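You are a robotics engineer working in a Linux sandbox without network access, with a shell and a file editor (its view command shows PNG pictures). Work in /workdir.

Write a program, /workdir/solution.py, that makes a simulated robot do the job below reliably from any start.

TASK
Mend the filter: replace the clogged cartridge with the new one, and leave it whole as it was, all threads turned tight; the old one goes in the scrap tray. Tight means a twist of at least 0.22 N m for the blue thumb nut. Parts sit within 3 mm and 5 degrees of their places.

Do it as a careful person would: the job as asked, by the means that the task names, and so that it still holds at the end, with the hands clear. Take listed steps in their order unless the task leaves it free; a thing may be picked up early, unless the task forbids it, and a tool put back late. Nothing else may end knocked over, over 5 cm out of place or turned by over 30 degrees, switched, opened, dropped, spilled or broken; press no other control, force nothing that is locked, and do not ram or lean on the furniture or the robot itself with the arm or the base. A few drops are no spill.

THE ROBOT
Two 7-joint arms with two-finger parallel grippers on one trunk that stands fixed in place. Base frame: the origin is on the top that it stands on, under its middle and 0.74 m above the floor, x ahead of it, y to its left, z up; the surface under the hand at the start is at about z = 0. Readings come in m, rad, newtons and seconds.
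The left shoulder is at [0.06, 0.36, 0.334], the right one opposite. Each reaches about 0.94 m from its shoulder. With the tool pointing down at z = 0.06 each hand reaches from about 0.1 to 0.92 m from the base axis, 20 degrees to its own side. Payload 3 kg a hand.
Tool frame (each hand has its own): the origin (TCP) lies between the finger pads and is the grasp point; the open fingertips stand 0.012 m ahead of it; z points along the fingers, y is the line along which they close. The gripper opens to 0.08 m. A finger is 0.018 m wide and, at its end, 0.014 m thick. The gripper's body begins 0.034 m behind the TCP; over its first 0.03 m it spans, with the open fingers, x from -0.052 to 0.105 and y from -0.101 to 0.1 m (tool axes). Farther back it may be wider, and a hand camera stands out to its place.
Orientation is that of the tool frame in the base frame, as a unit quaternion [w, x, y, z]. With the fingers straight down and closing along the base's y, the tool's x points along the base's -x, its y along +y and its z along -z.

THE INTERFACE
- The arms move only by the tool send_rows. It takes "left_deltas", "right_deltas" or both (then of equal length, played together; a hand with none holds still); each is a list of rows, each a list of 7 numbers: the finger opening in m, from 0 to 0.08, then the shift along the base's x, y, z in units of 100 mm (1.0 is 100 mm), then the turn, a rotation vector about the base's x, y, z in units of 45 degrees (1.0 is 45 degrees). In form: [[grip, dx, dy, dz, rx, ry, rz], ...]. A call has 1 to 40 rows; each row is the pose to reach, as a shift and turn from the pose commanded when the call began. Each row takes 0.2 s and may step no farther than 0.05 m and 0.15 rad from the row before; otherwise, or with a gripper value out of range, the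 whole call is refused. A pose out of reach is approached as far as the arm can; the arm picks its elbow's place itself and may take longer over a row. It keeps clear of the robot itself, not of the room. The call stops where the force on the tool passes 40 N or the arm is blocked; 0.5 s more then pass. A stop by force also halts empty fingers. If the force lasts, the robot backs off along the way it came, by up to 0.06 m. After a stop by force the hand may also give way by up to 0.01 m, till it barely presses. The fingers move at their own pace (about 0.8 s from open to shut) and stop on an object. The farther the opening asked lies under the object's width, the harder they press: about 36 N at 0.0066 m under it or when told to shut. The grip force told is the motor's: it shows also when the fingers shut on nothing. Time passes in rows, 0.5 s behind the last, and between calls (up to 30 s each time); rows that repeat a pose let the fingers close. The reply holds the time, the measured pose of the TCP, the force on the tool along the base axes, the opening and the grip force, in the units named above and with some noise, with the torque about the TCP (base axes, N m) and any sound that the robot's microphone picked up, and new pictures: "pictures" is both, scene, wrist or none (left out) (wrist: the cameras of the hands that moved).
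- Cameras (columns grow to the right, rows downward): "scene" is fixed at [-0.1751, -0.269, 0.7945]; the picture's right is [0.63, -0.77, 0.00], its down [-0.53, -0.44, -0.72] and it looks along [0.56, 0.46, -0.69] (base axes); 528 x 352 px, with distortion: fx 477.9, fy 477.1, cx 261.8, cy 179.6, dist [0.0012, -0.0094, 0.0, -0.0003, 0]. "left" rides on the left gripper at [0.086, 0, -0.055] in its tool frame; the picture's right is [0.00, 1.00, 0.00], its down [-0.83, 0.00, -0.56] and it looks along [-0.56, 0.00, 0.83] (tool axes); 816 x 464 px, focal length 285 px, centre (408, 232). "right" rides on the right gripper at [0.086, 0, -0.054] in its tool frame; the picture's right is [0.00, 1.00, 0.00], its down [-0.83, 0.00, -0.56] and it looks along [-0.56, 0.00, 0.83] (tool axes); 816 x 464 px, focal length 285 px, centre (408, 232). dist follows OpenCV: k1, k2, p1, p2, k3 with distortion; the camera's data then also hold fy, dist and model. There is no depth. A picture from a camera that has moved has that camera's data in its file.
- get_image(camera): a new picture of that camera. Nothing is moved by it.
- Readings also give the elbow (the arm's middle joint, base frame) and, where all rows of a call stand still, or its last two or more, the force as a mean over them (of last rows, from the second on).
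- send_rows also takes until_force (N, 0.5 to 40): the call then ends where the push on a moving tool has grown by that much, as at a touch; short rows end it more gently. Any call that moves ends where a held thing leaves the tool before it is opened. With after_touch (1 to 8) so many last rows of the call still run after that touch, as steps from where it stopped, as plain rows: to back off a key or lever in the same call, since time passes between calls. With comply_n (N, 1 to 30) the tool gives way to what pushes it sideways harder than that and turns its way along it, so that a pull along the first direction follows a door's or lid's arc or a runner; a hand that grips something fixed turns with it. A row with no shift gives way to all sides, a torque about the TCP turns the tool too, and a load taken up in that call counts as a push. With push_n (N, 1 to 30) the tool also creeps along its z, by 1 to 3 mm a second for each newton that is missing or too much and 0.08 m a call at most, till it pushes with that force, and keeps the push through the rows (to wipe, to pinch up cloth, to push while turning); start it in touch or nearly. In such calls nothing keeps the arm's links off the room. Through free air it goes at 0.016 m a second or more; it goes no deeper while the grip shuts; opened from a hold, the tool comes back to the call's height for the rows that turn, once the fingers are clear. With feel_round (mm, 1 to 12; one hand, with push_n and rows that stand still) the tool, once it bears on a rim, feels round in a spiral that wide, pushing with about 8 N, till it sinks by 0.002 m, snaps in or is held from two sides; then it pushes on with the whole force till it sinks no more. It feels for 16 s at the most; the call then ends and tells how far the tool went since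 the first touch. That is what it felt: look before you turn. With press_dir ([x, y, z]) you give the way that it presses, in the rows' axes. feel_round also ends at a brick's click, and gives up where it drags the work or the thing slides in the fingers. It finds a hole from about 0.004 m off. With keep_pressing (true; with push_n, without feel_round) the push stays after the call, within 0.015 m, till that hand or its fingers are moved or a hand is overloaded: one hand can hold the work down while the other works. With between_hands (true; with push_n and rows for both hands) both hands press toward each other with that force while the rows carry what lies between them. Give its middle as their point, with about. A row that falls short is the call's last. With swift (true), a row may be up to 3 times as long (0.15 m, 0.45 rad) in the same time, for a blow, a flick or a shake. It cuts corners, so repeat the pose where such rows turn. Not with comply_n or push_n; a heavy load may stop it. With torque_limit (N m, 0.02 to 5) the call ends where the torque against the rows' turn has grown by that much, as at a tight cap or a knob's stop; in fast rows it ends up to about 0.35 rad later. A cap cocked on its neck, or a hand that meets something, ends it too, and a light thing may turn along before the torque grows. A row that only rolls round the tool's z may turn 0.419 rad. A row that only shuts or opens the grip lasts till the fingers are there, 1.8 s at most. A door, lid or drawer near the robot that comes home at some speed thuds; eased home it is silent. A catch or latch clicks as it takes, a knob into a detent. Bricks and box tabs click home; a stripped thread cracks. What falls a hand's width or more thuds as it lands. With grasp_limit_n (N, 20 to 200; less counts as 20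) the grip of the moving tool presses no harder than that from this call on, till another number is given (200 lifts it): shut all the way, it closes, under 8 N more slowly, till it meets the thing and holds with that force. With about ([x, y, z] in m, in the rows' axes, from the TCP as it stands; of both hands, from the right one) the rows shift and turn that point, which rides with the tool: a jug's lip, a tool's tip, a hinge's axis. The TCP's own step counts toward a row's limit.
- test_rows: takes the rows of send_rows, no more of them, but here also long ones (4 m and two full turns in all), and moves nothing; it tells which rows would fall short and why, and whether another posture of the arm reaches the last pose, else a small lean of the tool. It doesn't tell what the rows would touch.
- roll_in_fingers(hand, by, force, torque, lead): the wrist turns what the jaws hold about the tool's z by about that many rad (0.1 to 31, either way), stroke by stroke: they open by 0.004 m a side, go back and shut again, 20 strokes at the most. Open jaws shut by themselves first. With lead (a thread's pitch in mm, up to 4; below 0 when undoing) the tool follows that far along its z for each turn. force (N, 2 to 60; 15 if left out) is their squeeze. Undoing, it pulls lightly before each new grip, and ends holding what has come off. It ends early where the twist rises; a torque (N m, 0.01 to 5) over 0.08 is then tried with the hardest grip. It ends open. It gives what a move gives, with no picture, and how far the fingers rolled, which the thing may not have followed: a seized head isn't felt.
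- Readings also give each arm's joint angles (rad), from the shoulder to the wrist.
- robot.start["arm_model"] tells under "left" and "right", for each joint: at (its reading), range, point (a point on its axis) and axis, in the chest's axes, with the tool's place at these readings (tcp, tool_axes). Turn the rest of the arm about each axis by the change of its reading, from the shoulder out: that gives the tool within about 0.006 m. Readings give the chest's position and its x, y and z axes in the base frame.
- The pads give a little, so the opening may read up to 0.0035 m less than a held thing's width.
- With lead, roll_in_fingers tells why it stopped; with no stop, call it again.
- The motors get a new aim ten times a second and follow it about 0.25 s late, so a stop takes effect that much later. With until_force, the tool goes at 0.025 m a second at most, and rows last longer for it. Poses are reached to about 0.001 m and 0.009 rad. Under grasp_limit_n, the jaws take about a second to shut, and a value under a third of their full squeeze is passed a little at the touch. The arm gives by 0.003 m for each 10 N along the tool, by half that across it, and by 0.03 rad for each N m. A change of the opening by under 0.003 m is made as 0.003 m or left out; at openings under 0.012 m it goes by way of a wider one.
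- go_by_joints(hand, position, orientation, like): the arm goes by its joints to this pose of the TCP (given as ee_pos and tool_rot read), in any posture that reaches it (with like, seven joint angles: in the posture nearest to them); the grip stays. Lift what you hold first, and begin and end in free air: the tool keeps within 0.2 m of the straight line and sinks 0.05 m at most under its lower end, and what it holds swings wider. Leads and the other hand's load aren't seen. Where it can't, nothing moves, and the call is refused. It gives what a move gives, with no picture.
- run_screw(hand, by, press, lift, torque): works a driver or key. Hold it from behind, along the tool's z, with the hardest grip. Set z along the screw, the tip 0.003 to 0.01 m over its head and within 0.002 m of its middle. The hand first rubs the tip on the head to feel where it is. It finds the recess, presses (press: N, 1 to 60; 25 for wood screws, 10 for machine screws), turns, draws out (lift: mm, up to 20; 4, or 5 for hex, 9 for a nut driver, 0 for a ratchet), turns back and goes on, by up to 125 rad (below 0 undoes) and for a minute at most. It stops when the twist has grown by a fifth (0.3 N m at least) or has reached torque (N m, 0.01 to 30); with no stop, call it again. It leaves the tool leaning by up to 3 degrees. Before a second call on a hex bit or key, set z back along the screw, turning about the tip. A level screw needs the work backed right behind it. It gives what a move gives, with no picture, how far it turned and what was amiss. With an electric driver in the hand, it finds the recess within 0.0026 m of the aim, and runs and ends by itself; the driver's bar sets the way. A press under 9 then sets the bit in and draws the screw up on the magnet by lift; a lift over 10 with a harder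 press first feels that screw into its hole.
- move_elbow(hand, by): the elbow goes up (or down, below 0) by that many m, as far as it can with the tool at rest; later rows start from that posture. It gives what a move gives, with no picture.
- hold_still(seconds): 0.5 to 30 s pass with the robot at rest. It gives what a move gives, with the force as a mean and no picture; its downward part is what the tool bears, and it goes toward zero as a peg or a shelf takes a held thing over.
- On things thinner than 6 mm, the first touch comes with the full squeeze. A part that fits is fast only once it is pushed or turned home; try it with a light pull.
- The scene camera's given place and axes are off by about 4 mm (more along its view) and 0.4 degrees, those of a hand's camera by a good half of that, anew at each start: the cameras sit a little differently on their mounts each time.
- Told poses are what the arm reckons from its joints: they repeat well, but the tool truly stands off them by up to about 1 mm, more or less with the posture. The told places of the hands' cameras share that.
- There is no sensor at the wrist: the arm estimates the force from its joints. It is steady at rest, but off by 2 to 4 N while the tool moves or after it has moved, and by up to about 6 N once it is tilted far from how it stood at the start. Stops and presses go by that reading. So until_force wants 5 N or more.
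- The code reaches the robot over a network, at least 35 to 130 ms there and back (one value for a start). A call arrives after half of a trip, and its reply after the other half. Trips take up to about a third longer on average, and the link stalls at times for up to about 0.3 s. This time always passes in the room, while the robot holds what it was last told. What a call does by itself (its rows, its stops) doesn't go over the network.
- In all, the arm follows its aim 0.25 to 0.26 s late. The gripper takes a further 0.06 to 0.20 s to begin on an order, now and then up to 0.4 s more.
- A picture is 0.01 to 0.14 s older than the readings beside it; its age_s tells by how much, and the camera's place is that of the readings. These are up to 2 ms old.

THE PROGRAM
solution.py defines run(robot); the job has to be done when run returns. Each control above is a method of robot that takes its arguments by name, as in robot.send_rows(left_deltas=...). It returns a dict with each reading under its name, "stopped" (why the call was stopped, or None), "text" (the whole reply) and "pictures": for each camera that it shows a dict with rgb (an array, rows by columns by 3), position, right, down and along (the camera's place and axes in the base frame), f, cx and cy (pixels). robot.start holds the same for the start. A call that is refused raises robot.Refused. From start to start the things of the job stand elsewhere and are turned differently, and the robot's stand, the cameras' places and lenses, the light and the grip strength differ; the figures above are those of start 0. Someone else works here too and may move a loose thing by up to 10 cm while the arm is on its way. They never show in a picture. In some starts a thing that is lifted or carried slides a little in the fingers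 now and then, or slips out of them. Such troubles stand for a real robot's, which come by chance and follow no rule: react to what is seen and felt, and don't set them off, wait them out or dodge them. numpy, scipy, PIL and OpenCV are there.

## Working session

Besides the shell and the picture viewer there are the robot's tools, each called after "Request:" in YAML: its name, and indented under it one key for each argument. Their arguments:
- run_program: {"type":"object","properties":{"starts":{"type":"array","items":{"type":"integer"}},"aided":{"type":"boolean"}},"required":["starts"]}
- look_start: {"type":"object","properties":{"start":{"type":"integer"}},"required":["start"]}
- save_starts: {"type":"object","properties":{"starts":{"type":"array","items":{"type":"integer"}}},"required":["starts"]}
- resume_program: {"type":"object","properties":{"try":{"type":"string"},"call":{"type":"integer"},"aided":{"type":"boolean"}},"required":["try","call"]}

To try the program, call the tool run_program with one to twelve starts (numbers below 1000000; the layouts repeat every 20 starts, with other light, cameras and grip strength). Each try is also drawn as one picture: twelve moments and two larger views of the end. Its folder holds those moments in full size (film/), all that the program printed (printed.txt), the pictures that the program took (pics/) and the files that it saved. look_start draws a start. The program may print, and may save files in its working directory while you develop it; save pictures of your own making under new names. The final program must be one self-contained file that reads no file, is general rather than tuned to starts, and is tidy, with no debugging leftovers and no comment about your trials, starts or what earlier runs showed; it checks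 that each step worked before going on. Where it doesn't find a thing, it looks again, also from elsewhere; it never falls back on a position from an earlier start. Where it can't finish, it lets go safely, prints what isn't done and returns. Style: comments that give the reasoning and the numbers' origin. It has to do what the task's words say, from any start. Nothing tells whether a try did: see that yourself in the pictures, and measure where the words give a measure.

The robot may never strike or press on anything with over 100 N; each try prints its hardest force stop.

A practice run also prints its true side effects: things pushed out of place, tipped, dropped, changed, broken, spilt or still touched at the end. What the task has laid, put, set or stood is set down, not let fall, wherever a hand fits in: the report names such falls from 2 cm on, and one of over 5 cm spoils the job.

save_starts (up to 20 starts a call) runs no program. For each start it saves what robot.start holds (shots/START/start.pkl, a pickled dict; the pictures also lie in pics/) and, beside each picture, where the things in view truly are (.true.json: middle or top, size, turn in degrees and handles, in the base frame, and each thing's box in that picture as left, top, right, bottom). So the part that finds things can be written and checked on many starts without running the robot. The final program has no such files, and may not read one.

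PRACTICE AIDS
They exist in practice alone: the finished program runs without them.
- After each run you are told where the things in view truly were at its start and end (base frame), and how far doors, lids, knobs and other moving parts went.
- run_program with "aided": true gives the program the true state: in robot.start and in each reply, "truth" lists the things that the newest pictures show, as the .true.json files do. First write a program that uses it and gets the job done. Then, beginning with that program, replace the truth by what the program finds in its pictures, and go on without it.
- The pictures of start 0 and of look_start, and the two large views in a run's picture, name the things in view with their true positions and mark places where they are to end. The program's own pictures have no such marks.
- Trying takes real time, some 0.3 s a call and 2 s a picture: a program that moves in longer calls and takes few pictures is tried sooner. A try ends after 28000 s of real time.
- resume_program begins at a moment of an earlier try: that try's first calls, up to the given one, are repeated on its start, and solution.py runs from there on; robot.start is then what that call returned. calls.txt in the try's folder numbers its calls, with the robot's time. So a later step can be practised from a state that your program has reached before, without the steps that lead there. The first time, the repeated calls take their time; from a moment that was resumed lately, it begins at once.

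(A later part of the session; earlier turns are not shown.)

```bash
cd /workdir; ls; ls dev; cat dev/p1.py
```

```text
dev
pics
runs
shots
solution.py
start0
a.png
b.png
bad.pkl
cal.pkl
cases.pkl
common.py
core0.py
d1.py
d2.py
d3.py
d4.py
d5.py
d6.py
d7.py
e1.py
e2.py
e3.py
e4.py
e5.py
e6.py
e7.py
e8.py
e9.py
h1.py
h2.py
h3.py
h4.py
h5.py
h6.py
h7.py
h8.py
h9.py
keep_020.py
keep_022_clean.py
lg.sh
lib0.py
lib1.py
m_left.png
m_right.png
m_scene.png
mk.sh
o1.py
o2.py
o3.py
p1.py
p2.py
p3.py
postures.pkl
slides.py
t1.py
t10.py
t11.py
t2.py
t3.py
t4.py
t5.py
t6.py
t7.py
t8.py
t9.py
v1.py
v10.py
v11.py
v12.py
v2.py
v3.py
v4.py
v5.py
v6.py
v7.py
v8.py
v9.py
vt.py
wrap.py
wrap2.py
x_a.py
x_drop.py
x_resume.py
x_shape.py
"""Mend the water filter: take it apart, swap the cartridge, build it up again and tighten the nut.

The right hand does the work. Every thing is found by fitting its outline to the edges in the
hand camera's pictures, and every step is checked by sight or by touch before the next begins.
Lengths are in m, angles in rad, places in the base frame.
"""
from collections import namedtuple
from contextlib import suppress
from copy import copy
from itertools import chain

import cv2
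import numpy as np
from scipy.spatial.transform import Rotation

UP = np.array([0., 0., 1.])

# ---------------------------------------------------------------- the things
# Sizes were measured in calibrated pictures. Heights count from the table, where z = 0.
BOARD_HALF, BOARD_TOP = (.135, .31), .009
TRAY_HALF, TRAY_FLOOR, TRAY_RIM = (.065, .065), .013, .039
BASE_HALF, BASE_TOP = (.055, .075), .0225          # the filter head's base plate
CUP = [(.035, BASE_TOP), (.035, .065)]             # its blue cup, as (radius, height)
ROD_RADIUS, ROD_TOP = .004, .174                   # its threaded rod

# seat: the height of the part's foot in the whole filter.
# depth: how far under its top the TCP holds it. The finger tips, 0.012 m ahead, stay off what is below.
# tilt: the tool's best tilt. The rod, 0.037 m proud of a cartridge, would keep an upright hand
#   from taking more than 7 mm of it between the pads.
# profile: its rims, as (radius, height over its foot).
# marks: circles on its end faces, as (radius, height, the way that the face looks).
# tint: the range of its ln(red / blue).
Part = namedtuple('Part', 'name radius height seat depth tilt profile marks tint')
CARTRIDGE = (.0205, .078, .059, .012, np.radians(37.5),
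             tuple((.02075, height) for height in (0, .0035, .0745, .078)), ((.0077, .078, 1), (.0077, 0, -1)))
OLD = Part('clogged cartridge', *CARTRIDGE, (.25, 9))
NEW = Part('new cartridge', *CARTRIDGE, (-.35, .3))
PLATE = Part('pressure plate', .019, .012, .137, -.0015, 0, ((.0189, .0006), (.0189, .012)),
             ((.0042, .012, 1), (.0042, 0, -1)), (.4, 9))
DOME = Part('dome', .029, .097, .059, .010, 0, ((.0292, 0), (.0292, .093), (.0254, .097)),
            ((.0047, .097, 1),), (-.6, .6))
NUT = Part('thumb nut', .018, .016, .156, .002, 0, ((.0174, .0052), (.0174, .016)),
           ((.0041, .016, 1), (.0041, 0, -1), (.0075, 0, -1)), (-9, -.2))
ONE_WAY = (DOME, NUT)    # the others are the same at both ends


def unit(v):
    return v / np.maximum(np.linalg.norm(v, axis=-1, keepdims=True), 1e-9)


def grid(*axes):
    """All combinations of the given values, one to a row."""
    return np.stack(np.meshgrid(*axes, indexing='ij'), -1).reshape(-1, len(axes))


def standing(part, xy, level):
    """A part's pose is its middle and its axis, which points to its top."""
    return np.r_[xy[:2], level + part.height / 2, UP]


def plan_axes(yaw):
    """The level axes of a thing that is turned by yaw."""
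    c, s = np.cos(yaw), np.sin(yaw)
    return np.stack([c, s, 0 * c], -1), np.stack([-s, c, 0 * c], -1)


def within(xy, place, half, margin=0.):
    """Whether points lie inside the rectangle at place = (x, y, yaw), by the margin."""
    local = (xy[..., :2] - place[:2]) @ np.array(plan_axes(place[2]))[:, :2].T
    return np.all(np.abs(local) < np.array(half) - margin, -1)


# ---------------------------------------------------------------- outlines
# An outline is (points, tangents, which points face the eye). Leading axes count guesses.
def turned_outline(profile, marks, foot, axis, eye, count):
    """The rims and the two contour lines of a convex body of revolution."""
    foot, axis = foot[..., None, :], axis[..., None, :]
    high = np.sum((eye - foot) * axis, -1, keepdims=True)
    side = eye - foot - high * axis
    far = np.linalg.norm(side, axis=-1, keepdims=True) + 1e-9
    front = side / far
    flank = np.cross(axis, front)
    pieces = []

    def circle(radius, height, n):
        angle = (np.arange(n)[:, None] + .5) * 2 * np.pi / n
        cos, sin = np.cos(angle), np.sin(angle)
        points = foot + height * axis + radius * (cos * front + sin * flank)
        return points, cos * flank - sin * front, far * cos - radius, high - height + 0 * cos

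    corners = [(0, profile[0][1]), *profile, (0, profile[-1][1])]
    for below, rim, above in zip(corners, corners[1:], corners[2:]):
        points, tangents, out, up = circle(*rim, count)
        # An end that is seen within 11 degrees of edge-on would match any straight line, so it doesn't count.
        faces = [rise * out - flare * up > .2 * abs(flare) * far for flare, rise in np.diff([below, rim, above], axis=0)]
        pieces.append((points, tangents, faces[0] | faces[1]))
        radius, length = rim[0], above[1] - rim[1]
        n = round(count * length / radius / 8) if above[0] == radius else 0
        heights = rim[1] + length * (np.arange(n)[:, None] + .5) / max(n, 1)
        cos = np.minimum(radius / far, 1)
        for sin in (np.sqrt(1 - cos ** 2), -np.sqrt(1 - cos ** 2)):
            points = foot + heights * axis + radius * (cos * front + sin * flank)
            pieces.append((points, axis + 0 * points, far + 0 * heights > radius))
    for radius, height, way in marks:
        points, tangents, _, up = circle(radius, height, count // 3)
        pieces.append((points, tangents, way * up > .2 * far))
    points, tangents, shown = (np.concatenate(column, -2) for column in zip(*pieces))
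    return points, tangents, shown[..., 0]


def rectangle_outline(place, half, height, count):
    middle = (place * [1, 1, 0] + height * UP)[..., None, :]
    u, v = plan_axes(place[..., 2:])
    along = np.linspace(-.9, .9, count)[:, None]
    points = [middle + along * half[0] * u + side * half[1] * v for side in (-1, 1)]
    points += [middle + side * half[0] * u + along * half[1] * v for side in (-1, 1)]
    points = np.concatenate(points, -2)
    tangents = np.repeat(np.concatenate([u, u, v, v], -2), count, -2)
    return points, tangents, np.ones(points.shape[:-1], bool)


def part_model(part):
    def model(pose, eye, count):
        axis = unit(pose[..., 3:])
        return turned_outline(part.profile, part.marks, pose[..., :3] - axis * part.height / 2, axis, eye, count)
    return model


def head_model(*parts):
    """The filter head at (x, y, yaw), with these parts seated on it."""
    def model(place, eye, count):
        foot = place * [1, 1, 0]
        axis = UP + 0 * foot
        pieces = [rectangle_outline(place, BASE_HALF, BASE_TOP, count // 2),
                  turned_outline(CUP, (), foot, axis, eye, count)]
        pieces += [turned_outline(p.profile, (), foot + p.seat * UP, axis, eye, count) for p in parts]
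        points, tangents, shown = zip(*pieces)
        return np.concatenate(points, -2), np.concatenate(tangents, -2), np.concatenate(shown, -1)
    return model


def board_model(place, eye, count):
    return rectangle_outline(place, BOARD_HALF, BOARD_TOP, count)


def tray_model(place, eye, count):
    return rectangle_outline(place, TRAY_HALF, TRAY_RIM, count // 2)


# ---------------------------------------------------------------- pictures
CAMERA_PLACE = np.array([.0856, 0, -.0546])                                   # in the tool frame
CAMERA_AXES = np.array([[0, -.8274, -.5617], [1, 0, 0], [0, -.5617, .8274]])    # right, down, along


class View:
    """A picture of the hand camera. mount corrects the camera's place and axes (6 numbers).

    The camera's told place stands off the told TCP by a shift of its own, of up to 1.5 mm.
    It is the TCP that has to meet the things, so the camera's place is reckoned from that.
    """

    def __init__(self, picture, tcp, opening, mount):
        self.picture, self.tcp = picture, tcp
        self.tool = np.column_stack([picture[key] for key in ('right', 'down', 'along')]) @ CAMERA_AXES.T
        self.centre = np.array([picture['cx'], picture['cy']]) - .5
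        self.remount(mount)
        # Ratios of colours hardly change in the arm's shadow, so they count for more than
        # brightness. The 20 keeps the grain of dark pixels down.
        red, green, blue = np.moveaxis(np.log(picture['rgb'].astype(np.float32) + 20), 2, 0)
        self.tints = red - blue
        tone = cv2.GaussianBlur(np.dstack([.2 * (red + green + blue), red - green, green - blue]), (0, 0), .9)
        self.slopes = cv2.Scharr(tone, -1, 1, 0) / 32, cv2.Scharr(tone, -1, 0, 1) / 32
        self.grain = float(np.median(np.linalg.norm(np.dstack(self.slopes), axis=2)))
        self.free = np.zeros(red.shape, np.uint8)
        self.free[2:-2, 2:-2] = 1
        # The fingers, as (distance from the pad's face, z) in the tool frame.
        finger = ((.0005, .013), (.016, .013), (.0005, -.012), (.04, -.04), (.012, -.04))
        for side in (-1, 1):
            corners = [(x, side * (opening / 2 + y), z) for x in (-.011, .011) for y, z in finger]
            self.hide(tcp + np.array(corners) @ self.tool.T)

    def remount(self, mount):
        self.eye = self.tcp + self.tool @ (CAMERA_PLACE + mount[:3])
        self.axes = self.tool @ CAMERA_AXES @ Rotation.from_rotvec(mount[3:]).as_matrix()

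    def pixels(self, points):
        local = (points - self.eye) @ self.axes
        return local[..., :2] / np.maximum(local[..., 2:], .005) * self.picture['f'] + self.centre

    def cells(self, pixels):
        rows, columns = self.free.shape
        return (np.clip(pixels[..., 1] + .5, 0, rows - 1).astype(int),
                np.clip(pixels[..., 0] + .5, 0, columns - 1).astype(int))

    def patch(self, points):
        """The pixels that the convex hull of these points covers."""
        mask = np.zeros_like(self.free)
        return cv2.fillConvexPoly(mask, cv2.convexHull(self.pixels(points).round().astype(np.int32)), 1) > 0

    def hide(self, points):
        self.free[self.patch(points)] = 0

    def tint(self, points):
        inside = self.tints[self.patch(points) & (self.free > 0)]
        return float(np.median(inside)) if inside.size else np.nan

    def trace(self, points, tangents):
        """An outline's pixels and its normals in the picture."""
        pixels = self.pixels(points)
        return pixels, unit(self.pixels(points + tangents * 1e-3) - pixels)[..., ::-1] * [1, -1]

    def directions(self, blur):
        """Each pixel's edge direction, as (cos, sin) of twice its angle; grain averages out to 0."""
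        xx, yy, xy = (np.sum(self.slopes[i] * self.slopes[j], 2) for i, j in ((0, 0), (1, 1), (0, 1)))
        field = np.dstack([xx - yy, 2 * xy]) / (xx + yy + (3 * self.grain) ** 2)[..., None]
        return cv2.GaussianBlur(field, (0, 0), blur)

    def edges(self, pixels, normals, reach):
        """How far along each normal the best edge lies, and how clear it is (0 to 1)."""
        offsets = np.arange(-reach - .5, reach + .51, .5)
        normals = normals[:, None]
        tangents = normals[..., ::-1] * [1, -1]
        dx = dy = 0
        for shift in (-1.5, 0, 1.5):
            at = (pixels[:, None] + offsets[:, None] * normals + shift * tangents).astype(np.float32)
            dx = dx + cv2.remap(self.slopes[0], at, None, cv2.INTER_LINEAR) / 3
            dy = dy + cv2.remap(self.slopes[1], at, None, cv2.INTER_LINEAR) / 3
        across, along = (np.linalg.norm(dx * d[..., :1] + dy * d[..., 1:], axis=2) for d in (normals, tangents))
        before, here, after = across[:, :-2], across[:, 1:-1], across[:, 2:]
        peak = (here >= before) & (here > after)
        # An edge that runs more than 27 degrees (1 in 2) off the outline is another thing's.
        clear = peak * np.maximum(here ** 2 - 4 * along[:, 1:-1] ** 2, 0) / (here ** 2 + (2 * self.grain) ** 2)
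        exact = offsets[1:-1] + peak * .25 * (after - before) / np.maximum(2 * here - before - after, 1e-9)
        best = np.arange(len(pixels)), np.argmax(clear * np.sqrt(here) * np.exp(-(offsets[1:-1] / reach) ** 2), 1)
        return exact[best], clear[best]


def scan(view, model, guesses, blur, keep, apart=.009):
    """The few guesses, unlike each other, whose outlines run best along the picture's edges."""
    field, scores = view.directions(blur), []
    for chunk in np.array_split(guesses, 1 + len(guesses) // 500):
        points, tangents, shown = model(chunk, view.eye, 16)
        pixels, normals = view.trace(points, tangents)
        cells = view.cells(pixels)
        seen, edge = shown & (view.free[cells] > 0), field[cells]
        nx, ny = normals[..., 0], normals[..., 1]
        match = edge[..., 0] * (nx * nx - ny * ny) + edge[..., 1] * 2 * nx * ny
        scores.append(np.sum(match * seen, 1) / np.maximum(seen.sum(1), .7 * shown.sum(1) + 1))
    scores, best = np.concatenate(scores), []
    while len(best) < keep and scores.max() > 0:
        best.append(guesses[scores.argmax()])
        scores[np.linalg.norm(guesses[:, :3] - best[-1][:3], axis=1) < apart] = 0
    return best


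def refine(views, model, guess, spread, reaches=(5, 3, 2, 1.5), free_mount=False):
    """Pull an outline onto the nearest edges, by robust least squares.

    spread says how far each number of the guess may be off, reaches how many pixels each round
    looks. With free_mount the last 6 numbers are the camera's mount. Returns the numbers and the
    fit's quality: the share of the outline that lies on a clear edge.
    """
    guess, spread = np.array(guess, float), np.array(spread, float)
    x, nudges = guess, np.diag(spread) / 100

    def outline(x, view):
        if free_mount:
            view.remount(x[-6:])
        return model(x[:-6] if free_mount else x, view.eye, 48)

    for reach in reaches:
        table, total = [], 0
        for view in views:
            moved = np.array([view.pixels(outline(x + nudge, view)[0]) for nudge in nudges])
            points, tangents, shown = outline(x, view)
            pixels, normals = view.trace(points, tangents)
            seen = shown & (view.free[view.cells(pixels)] > 0)
            total += shown.sum()
            if seen.any():
                slopes = np.sum((moved - pixels) * normals, 2).T * 100
                table.append(np.column_stack([slopes[seen], *view.edges(pixels[seen], normals[seen], reach)]))
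        if not table:
            return x, 0.
        table = np.vstack(table)
        slopes, gaps, clear = table[:, :-2], table[:, -2], table[:, -1]
        step = np.zeros(len(x))
        for tolerance in (reach, reach / 2, reach / 3, reach / 3, reach / 3):
            weighted = slopes.T * clear / (1 + ((gaps - slopes @ step) / tolerance) ** 2) ** 2
            step = np.linalg.solve(weighted @ slopes + np.eye(len(x)), weighted @ gaps + (guess - x) / spread)
        x = x + step * spread
    return x, float(clear @ np.exp(-(gaps - slopes @ step) ** 2 / 2) / max(len(gaps), .6 * total))


def best_fit(views, model, guesses, spread):
    fits = [refine(views, model, guess, spread) for guess in guesses]
    return max(fits, key=lambda fit: fit[1], default=(None, 0.))


def hull(part, pose, shrink=1.):
    """Points on a part's side and axis, 0.02 m apart at the most."""
    axis = unit(pose[3:])
    across = unit(np.cross(axis, UP if abs(axis[2]) < .9 else [1., 0, 0]))
    angle = np.arange(12)[:, None] * np.pi / 6
    ring = np.vstack([np.cos(angle) * across + np.sin(angle) * np.cross(axis, across), np.zeros(3)])
    along = np.linspace(-.5, .5, 2 + int(part.height / .02))[:, None, None] * part.height * axis
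    return pose[:3] + shrink * (along + part.radius * ring).reshape(-1, 3)
```

```bash
cd /workdir; cat dev/p2.py
```

```text
# ---------------------------------------------------------------- the hand's shape and reach
SHOULDERS = {'left': np.array([.06, .36, .334]), 'right': np.array([.06, -.36, .334])}
RIGHTMOST = {'left': -.22, 'right': -.52}    # the right hand waits beyond the one, a wall stands at the other
SENSE = {'left': -1, 'right': 1}
OPEN = .08
DOWN = np.diag([-1., 1., -1.])         # the tool's axes with the fingers straight down
WRIST_STOPS = (-3.648, 2.077)          # the last joint's range, from the arm model
WRIST_FREE = WRIST_STOPS + np.array([.5, -.5])
YAWS = np.radians(np.arange(-180, 180, 15))


class Setback(Exception):
    """A step didn't work out. The job takes stock and goes on from what it finds."""


class Blocked(Setback):
    """The arm met something, or a pose was out of its reach."""


class Lost(Exception):
    """A part can't be found or gripped, so the job can't go on."""


def wrap(angle):
    return (angle + np.pi) % (2 * np.pi) - np.pi


def bearing(point, side='right'):
    out = point[..., :2] - SHOULDERS[side][:2]
    return np.arctan2(out[..., 1], out[..., 0])


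def wrist_angle(tcp, yaw, side):
    """The last joint's angle, give or take 0.5 rad. The left arm's joints count the other way round."""
    middle = np.mean(WRIST_STOPS)
    return middle + wrap(SENSE[side] * (bearing(tcp, side) - yaw) - middle)


def within_arm(point, nearest, farthest, side='right'):
    """The place, at such a distance from the shoulder as seen from above, that is nearest to a point."""
    shoulder = SHOULDERS[side][:2]
    return shoulder + unit(point[:2] - shoulder) * np.clip(np.hypot(*(point[:2] - shoulder)), nearest, farthest)


def tool_axes(yaw, tilt=0., sway=0.):
    """Fingers down, tilted about their closing line (camera side up), swayed across it, then turned."""
    yaw, tilt, sway = np.broadcast_arrays(yaw, tilt, sway)
    lean = Rotation.from_rotvec(np.stack([sway, tilt, 0 * yaw], -1))
    return (Rotation.from_rotvec(yaw[..., None] * UP) * lean).as_matrix() @ DOWN


def tool_angles(axes):
    """The inverse of tool_axes: (yaw, tilt, sway)."""
    whole = Rotation.from_matrix(axes @ DOWN)
    yaw = wrap(2 * np.arctan2(*whole.as_quat().T[2:]))
    sway, tilt, _ = (Rotation.from_rotvec(-yaw[..., None] * UP) * whole).as_rotvec().T
    return np.array([yaw, tilt, sway])


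def in_base(hold, tcp, axes):
    """A pose that is given in the tool frame, in the base frame."""
    return np.concatenate([tcp + hold[..., :3] @ axes.T, hold[..., 3:] @ axes.T], -1)


def in_tool(pose, tcp, axes):
    return np.r_[(pose[:3] - tcp) @ axes, pose[3:] @ axes]


def hand_boxes(opening):
    """The finger pads, the fingers and the gripper's body, as corners (low, high) in the tool frame."""
    half = opening / 2
    return np.array([[(-.009, -half - .016, -.012), (.009, half + .016, .012)],
                     [(-.012, -half - .032, -.034), (.012, half + .032, -.012)],
                     [(-.052, -.101, -.26), (.105, .101, -.034)]])


def hand_corners(opening):
    return np.vstack([grid(*box.T) for box in hand_boxes(opening)])


def wrist_place(tcp, axes, side):
    """The wrist lies 0.207 m behind the TCP and 0.088 m off the tool's axis (arm model)."""
    along = axes[..., 2]
    back = SHOULDERS[side] - tcp
    return tcp - .207 * along + .088 * unit(back - np.sum(back * along, -1, keepdims=True) * along)


def reachable(tcp, axes, side):
    """Whether the arm can hold these poses, and lift the hand from there to above the rod."""
    wrists = [wrist_place(tcp + lift * UP, axes, side) for lift in (0, .08, .16)]
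    spans = np.linalg.norm(np.array(wrists) - SHOULDERS[side], axis=-1)
    angle = wrist_angle(tcp, tool_angles(axes)[0], side)
    # The elbow's stops leave the wrist 0.235 to 0.69 m from the shoulder.
    return (spans.min(0) > .235) & (spans.max(0) < .692) & (angle > WRIST_FREE[0]) & (angle < WRIST_FREE[1])


class Arm:
    """One arm: its latest readings, and the pose that it was last sent to (aim, aim_axes)."""

    def __init__(self, robot, side):
        self.robot, self.side, self.grip = robot, side, OPEN
        self.read(robot.start)
        self.aim, self.aim_axes = self.tcp, self.axes

    def read(self, reply):
        def value(name):
            return np.array(reply[f'{self.side}_{name}'], float)

        self.tcp = value('ee_pos')
        self.axes = Rotation.from_quat(np.roll(value('tool_rot'), -1)).as_matrix()
        self.force, self.torque = value('contact_force'), value('torque')
        self.opening, self.wrist = float(value('gripper_width')), value('joint angles')[6]

    def send(self, shifts, turns, **options):
        """Send rows. Returns whether they ended at a touch or twist that the options watch for."""
        rows = np.column_stack([np.full(len(shifts), self.grip), np.divide(shifts, .1), np.divide(turns, np.pi / 4)])
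        try:
            reply = self.robot.send_rows(**{f'{self.side}_deltas': rows.tolist()}, pictures='none', **options)
        except self.robot.Refused as why:
            raise Blocked(why)
        self.read(reply)
        stop = reply['stopped'] or ''
        if 'asked' in stop and 'until_force' in options and np.abs(turns).max() < .02:
            way = unit(shifts[-1])    # after a touch the aim stays on the rows' line
            self.aim = self.aim + way * ((self.tcp - self.aim) @ way)
        elif stop or 'push_n' in options:
            self.aim, self.aim_axes = self.tcp, self.axes
        else:
            self.aim = self.aim + shifts[-1]
            self.aim_axes = Rotation.from_rotvec(turns[-1]).as_matrix() @ self.aim_axes
        astray = Rotation.from_matrix(self.axes @ self.aim_axes.T).magnitude()
        if np.linalg.norm(self.tcp - self.aim) > .008 or astray > .06:
            self.aim, self.aim_axes = self.tcp, self.axes
            raise Blocked('the arm fell short')
        if 'left the tool' in stop or self.grip == 0 and self.is_empty():
            raise Setback('the fingers are empty')
        if stop and not options:
            raise Blocked(stop)
        return bool(stop)

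    def is_empty(self):
        return self.opening < .02    # the narrowest part is 0.033 m wide

    def move(self, tcp, axes=None, step=.035, rest=0, **options):
        """Go straight to a pose, by step a row. Returns whether a touch ended the move."""
        start, angles = self.aim, tool_angles(self.aim_axes)
        change = np.zeros(3) if axes is None else wrap(tool_angles(axes) - angles)
        if abs(change[0]) > .3:    # turn the long way round where the short way meets the wrist's stop
            sense, swing = SENSE[self.side], wrap(bearing(tcp, self.side) - bearing(start, self.side))
            wrist = self.wrist + sense * (swing - change[0])
            change[0] += sense * 2 * np.pi * np.round((wrist - np.mean(WRIST_STOPS)) / (2 * np.pi))
        count = int(np.ceil(max(np.linalg.norm(tcp - start) / step, np.linalg.norm(change) / .12, 1)))
        shares = np.minimum(np.arange(1, count + rest + 1) / count, 1)
        rows = 40 if np.linalg.norm(change) < 2.8 else 23    # a call's turn stays under half a turn
        for part in np.array_split(shares[:, None], -(-len(shares) // rows)):
            turns = Rotation.from_matrix(tool_axes(*(angles + change * part).T) @ self.aim_axes.T).as_rotvec()
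            if self.send(start + (tcp - start) * part - self.aim, turns, **options):
                return True
        return False

    def go(self, tcp, axes=None, **options):
        """A move through free air, which has to arrive."""
        if self.move(tcp, axes, **options):
            raise Blocked('the hand met something on its way')

    def rise(self, height, **options):
        self.go(np.r_[self.aim[:2], height], **options)

    def lower(self, tcp):
        """Go down among the things. Watching the force keeps the speed under 0.025 m/s."""
        self.go(tcp, step=.005, until_force=10)

    def lower_exactly(self, tcp):
        """Friction in the joints leaves the tool up to 1 mm off its aim. Make up for that on the
        last 8 mm, while still going down, since a joint that turns back sticks anew."""
        axes = self.aim_axes
        self.lower(tcp + .008 * UP)
        for height in (.004, 0):
            self.aim = np.r_[(self.aim[:2] + 2 * self.tcp[:2]) / 3, self.aim[2]]
            self.aim_axes = Rotation.from_matrix([self.aim_axes, self.axes]).mean().as_matrix()
            self.go(tcp + height * UP, axes, step=.002, until_force=10)

    def roll(self, angle, rise=0., pace=.41, **options):
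        """Turn the upright tool about its own axis, anticlockwise as seen from above."""
        count = int(np.ceil(abs(angle) / pace)) or 1
        shares = np.arange(1, count + 1)[:, None] / count
        return self.send(shares * rise * UP, shares * -angle * self.aim_axes[:, 2], **options)

    def jaws(self, opening):
        self.grip = min(opening, OPEN)
        self.send(np.zeros((1, 3)), np.zeros((1, 3)))


# ---------------------------------------------------------------- what stands where
class Bench:
    """What has been seen: the board, tray and head as (x, y, yaw), and the parts' poses."""

    def __init__(self):
        self.board = self.tray = self.head = None
        self.stack = [OLD, PLATE, DOME, NUT]    # the parts on the rod, from the lowest up
        self.poses = {}                         # has no entry for a part that is held or missing
        self.spoilt = []                        # plans that the arm could not carry out

    def move_head(self, place):
        self.head = place
        for part in self.stack:
            self.poses.setdefault(part, standing(part, place, part.seat))[:2] = place[:2]

    def take(self, part):
        """Strike a part off. Returns where it was."""
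        self.stack = [other for other in self.stack if other is not part]
        return self.poses.pop(part)

    def without(self, part):
        """The bench as it will be once that part is lifted."""
        other = copy(self)
        other.poses = dict(self.poses)
        other.take(part)
        return other

    def loose_parts(self):
        return [part for part in self.poses if part not in self.stack]

    def level(self, xy):
        """The height of what a thing would rest on at these places."""
        inside = [within(xy, *area) for area in
                  ((self.head, BASE_HALF), (self.tray, TRAY_HALF), (self.board, BOARD_HALF))]
        return np.select(inside, [BASE_TOP, TRAY_FLOOR, BOARD_TOP], 0.)

    def resting(self, part, pose):
        """The nearest pose in which a part stands on an end or lies on its side."""
        if abs(unit(pose[3:])[2]) > .6:
            return np.r_[pose[:2], self.level(pose) + part.height / 2, np.sign(pose[5]) * UP]
        return np.r_[pose[:2], self.level(pose) + part.radius, unit(pose[3:] * [1, 1, 0])]

    def head_shapes(self):
        """The head's base plate, pipes, cup and rod, each as the points of a convex shape."""
        pipes = [rectangle_outline(self.head, (.012, .075), height, 8)[0] for height in (.03, .055)]
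        return [rectangle_outline(self.head, BASE_HALF, BASE_TOP, 12)[0], np.vstack(pipes),
                post(self.head, *CUP[1]), post(self.head, ROD_RADIUS, ROD_TOP)]

    def obstacles(self, without=(), at_rod=False):
        """Points on all that the hand has to miss. At the rod, a part's grip depth keeps it off that."""
        at_rod = at_rod or any(part in self.stack for part in without)
        shapes = self.head_shapes()[:3 if at_rod else 4]
        shapes += [hull(part, pose) for part, pose in self.poses.items()
                   if part not in without and not (at_rod and part in self.stack)]
        # The robot keeps its hands about 0.12 m from the axes of the arms' pedestals.
        shapes += [post(shoulder, .125, .06) + .07 * UP for shoulder in SHOULDERS.values()]
        return np.vstack(shapes + [rectangle_outline(self.tray, TRAY_HALF, TRAY_RIM, 12)[0]])

    def room(self, tcp, axes, opening, obstacles, side='right'):
        """The hand's least clearance at each of these poses; below 0 where it can't be."""
        corners = tcp[:, None] + hand_corners(opening) @ axes.swapaxes(1, 2)
        x, y, z = np.moveaxis(corners, 2, 0)
        wrist = wrist_place(tcp, axes, side)
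        above = z - self.level(corners)
        limits = [
            # The leaflet leans back from 0.17 m behind the board's middle, up to the wall at 0.36 m.
            (self.board[0] + np.minimum(.17 + .7 * z, .36) - x).min(1),
            y.min(1) - RIGHTMOST[side],
            2 * above[:, 8:].min(1),
            # The wrist's housing is 0.075 m in radius. The robot keeps its middle 0.1 m from
            # the trunk's axis and 0.21 m from the other shoulder.
            wrist[:, 2] - .1,
            np.hypot(*wrist[:, :2].T) - .13,
            np.hypot(*(wrist - SHOULDERS[side] * [1, -1, 1])[:, :2].T) - .215]
        room = np.min(limits, 0)
        room[(above.min(1) < .0005) | ~reachable(tcp, axes, side)] = -1
        for plan in self.spoilt:    # within 0.03 m and 22 degrees, a pose would fare no better
            room[(np.linalg.norm(tcp - plan.tcp, axis=1) < .03) & (np.sum(axes * plan.axes, (1, 2)) > 2.85)] = -1
        for rows in np.array_split(np.flatnonzero(room > 0), 1 + len(room) // 200):
            local = (obstacles - tcp[rows, None]) @ axes[rows]
            gaps = [np.linalg.norm(local - np.clip(local, *box), axis=2) for box in hand_boxes(opening)]
            gaps.append(np.linalg.norm(obstacles - wrist[rows, None], axis=2) - .075)
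            room[rows] = np.minimum(room[rows], np.min(gaps, (0, 2), initial=1))
        return room

    def in_tray(self, part):
        if part not in self.poses or self.tray is None:
            return False
        points = hull(part, self.poses[part])
        return within(points, self.tray, TRAY_HALF, -.002).all() and points[:, 2].min() < TRAY_FLOOR + .008


def post(xy, radius, height):
    """Points on an upright cylinder that stands on the table."""
    return hull(NUT._replace(radius=radius, height=height), np.r_[xy[:2], height / 2, UP])


# ---------------------------------------------------------------- planning
# A hold is a part's pose in the tool frame. The fingers always close across the part's axis.
Plan = namedtuple('Plan', 'tcp axes')
TILTS = np.radians(np.arange(-90, 91, 7.5))
MOST_TILT = np.radians(64)    # beyond that the wrist comes down on the table
LEAST_ROOM = .003             # the pictures and the arm are each good to about 1 mm
AMPLE_ROOM = .025
END_GRIP = .012               # how far from its end a long part is held when it lies
UPRIGHT, LYING, UPTURNED = range(3)


def gape(part):
    """The opening with which the fingers go round a part."""
    return min(OPEN, 2 * part.radius + .022)


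def upright_tilt(hold):
    """The tool's tilt at which a held part stands upright."""
    return np.arctan2(hold[3], -hold[5])


def fits_over_rod(hold):
    """Whether a part that is held so can go on the rod, with the head in the camera's view."""
    return np.radians(-20) < upright_tilt(hold) < np.radians(48)


def grip_depth(part, tilt):
    """The part's depth, or less where the rod's tip would come within 1.5 mm of the gripper's body."""
    proud = ROD_TOP - part.seat - part.height
    return np.minimum(part.depth, (.0325 - ROD_RADIUS * np.abs(np.sin(tilt))) / np.maximum(np.cos(tilt), .1) - proud)


def lowest(points, axes):
    """The height over the TCP of the lowest of some points that ride with the tool."""
    return (axes[..., 2, :] @ points.T).min(-1)


def grasps(bench, part, obstacles):
    """All the grips of a part for which the hand has room, best first, as (plan, hold)."""
    pose, options = bench.poses[part], []
    spin, lean = grid(YAWS, TILTS).T
    for axis in (pose[3:], -pose[3:]):
        stands = axis[2] > .9
        across = unit(np.cross(axis, [1., 0, 0] if abs(axis[2]) > .9 else UP))
        axes = np.column_stack([np.cross(across, axis), across, axis]) @ tool_axes(spin, lean)
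        along = part.height / 2 - grip_depth(part, lean) if stands else max(0, part.height / 2 - END_GRIP) + 0 * lean
        usable = axes[:, 2, 2] < -np.cos(MOST_TILT)
        tcp, axes = (pose[:3] + along[:, None] * axis)[usable], axes[usable]
        # Tilted fingers reach lower: grip that much higher, by 5 mm at the most.
        tips = tcp[:, 2] + lowest(hand_corners(gape(part))[:8], axes)
        tcp[:, 2] += np.clip(hull(part, pose)[:, 2].min() + .0015 - tips, 0, .005)
        room = bench.room(tcp, axes, gape(part), obstacles)
        yaw, tilt, sway = tool_angles(axes)
        awkward = .002 * np.abs(yaw) + .02 * np.sqrt(np.hypot(tilt - part.tilt * stands, 2 * sway))
        seen = np.r_[pose[:3], pose[3:] if part in ONE_WAY else axis]
        options += [(min(room[i], AMPLE_ROOM) - awkward[i], Plan(tcp[i], axes[i]), in_tool(seen, tcp[i], axes[i]))
                    for i in np.flatnonzero(room > LEAST_ROOM)]
    return [option[1:] for option in sorted(options, key=lambda option: -option[0])]


def placement(bench, part, hold, stance=UPRIGHT, into_tray=False, keep_clear=(), side='right'):
    """The best plan for setting a held part down in that stance, or None."""
    tilt = min(wrap(upright_tilt(hold) + np.array([-1, 1]) * stance * np.pi / 2), key=abs)
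    if part.height < part.radius and stance == UPRIGHT and tilt < np.radians(95):
        tilt = min(tilt, np.pi / 4)    # a flat part that is let go on its edge, at a slant, tips over flat
    if abs(tilt) > MOST_TILT:
        return None
    area, half, level = (bench.tray, TRAY_HALF, TRAY_FLOOR) if into_tray else (bench.board, BOARD_HALF, BOARD_TOP)
    extent = (np.hypot(part.radius, part.height / 2) if stance == LYING else part.radius) + .014
    offsets = grid(*(np.arange(-(n := (h - extent) // .012), n + 1) * .012 for h in half))
    spots = area[:2] + offsets @ np.array(plan_axes(area[2]))[:, :2]
    obstacles = bench.obstacles()
    gaps = np.linalg.norm(spots[:, None] - np.vstack([obstacles, *keep_clear])[:, :2], axis=2).min(1) - extent
    free = (bench.level(spots) == level) & (gaps > 0)
    if not free.any():
        return None
    index, yaw = grid(np.flatnonzero(free), YAWS).T
    spots, gaps = spots[index.astype(int)], gaps[index.astype(int)]
    axes = tool_axes(yaw, tilt)
    foot = np.minimum(lowest(hull(part, hold), axes), lowest(hand_corners(OPEN)[:8], axes) - .001)
    tcp = np.column_stack([spots - (axes @ hold[:3])[:, :2], level - foot])
    room = bench.room(tcp, axes, gape(part), obstacles, side)
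    if side == 'left':    # the right hand has to fetch it from there
        room = np.minimum(room, bench.room(tcp, axes, gape(part), obstacles))
    if stance == LYING and not into_tray:    # it is laid down so that it can be stood up next
        top = axes @ hold[3:]
        grip = tcp + axes @ hold[:3] + top * max(0, part.height / 2 - END_GRIP)
        leaning = tool_axes(np.arctan2(top[:, 1], top[:, 0]), np.pi / 4)
        room = np.minimum(room, bench.room(grip + .003 * UP, leaning, gape(part), obstacles))
    home = bench.tray if into_tray else bench.head
    score = np.minimum(np.minimum(room, gaps), AMPLE_ROOM) - .002 * np.abs(yaw) - .03 * np.hypot(*(spots - home[:2]).T)
    score -= .1 * np.maximum(spots[:, 0] - bench.board[0] - .06, 0)    # rather not next to the leaflet
    best = np.argmax(np.where(room > LEAST_ROOM, score, -1))
    return Plan(tcp[best], axes[best]) if room[best] > LEAST_ROOM else None


def footprint(plan):
    """Points that cover the hand's body at a pose."""
    return plan.tcp + grid(np.linspace(-.052, .105, 7), np.linspace(-.1, .1, 9), [-.034]) @ plan.axes.T
```

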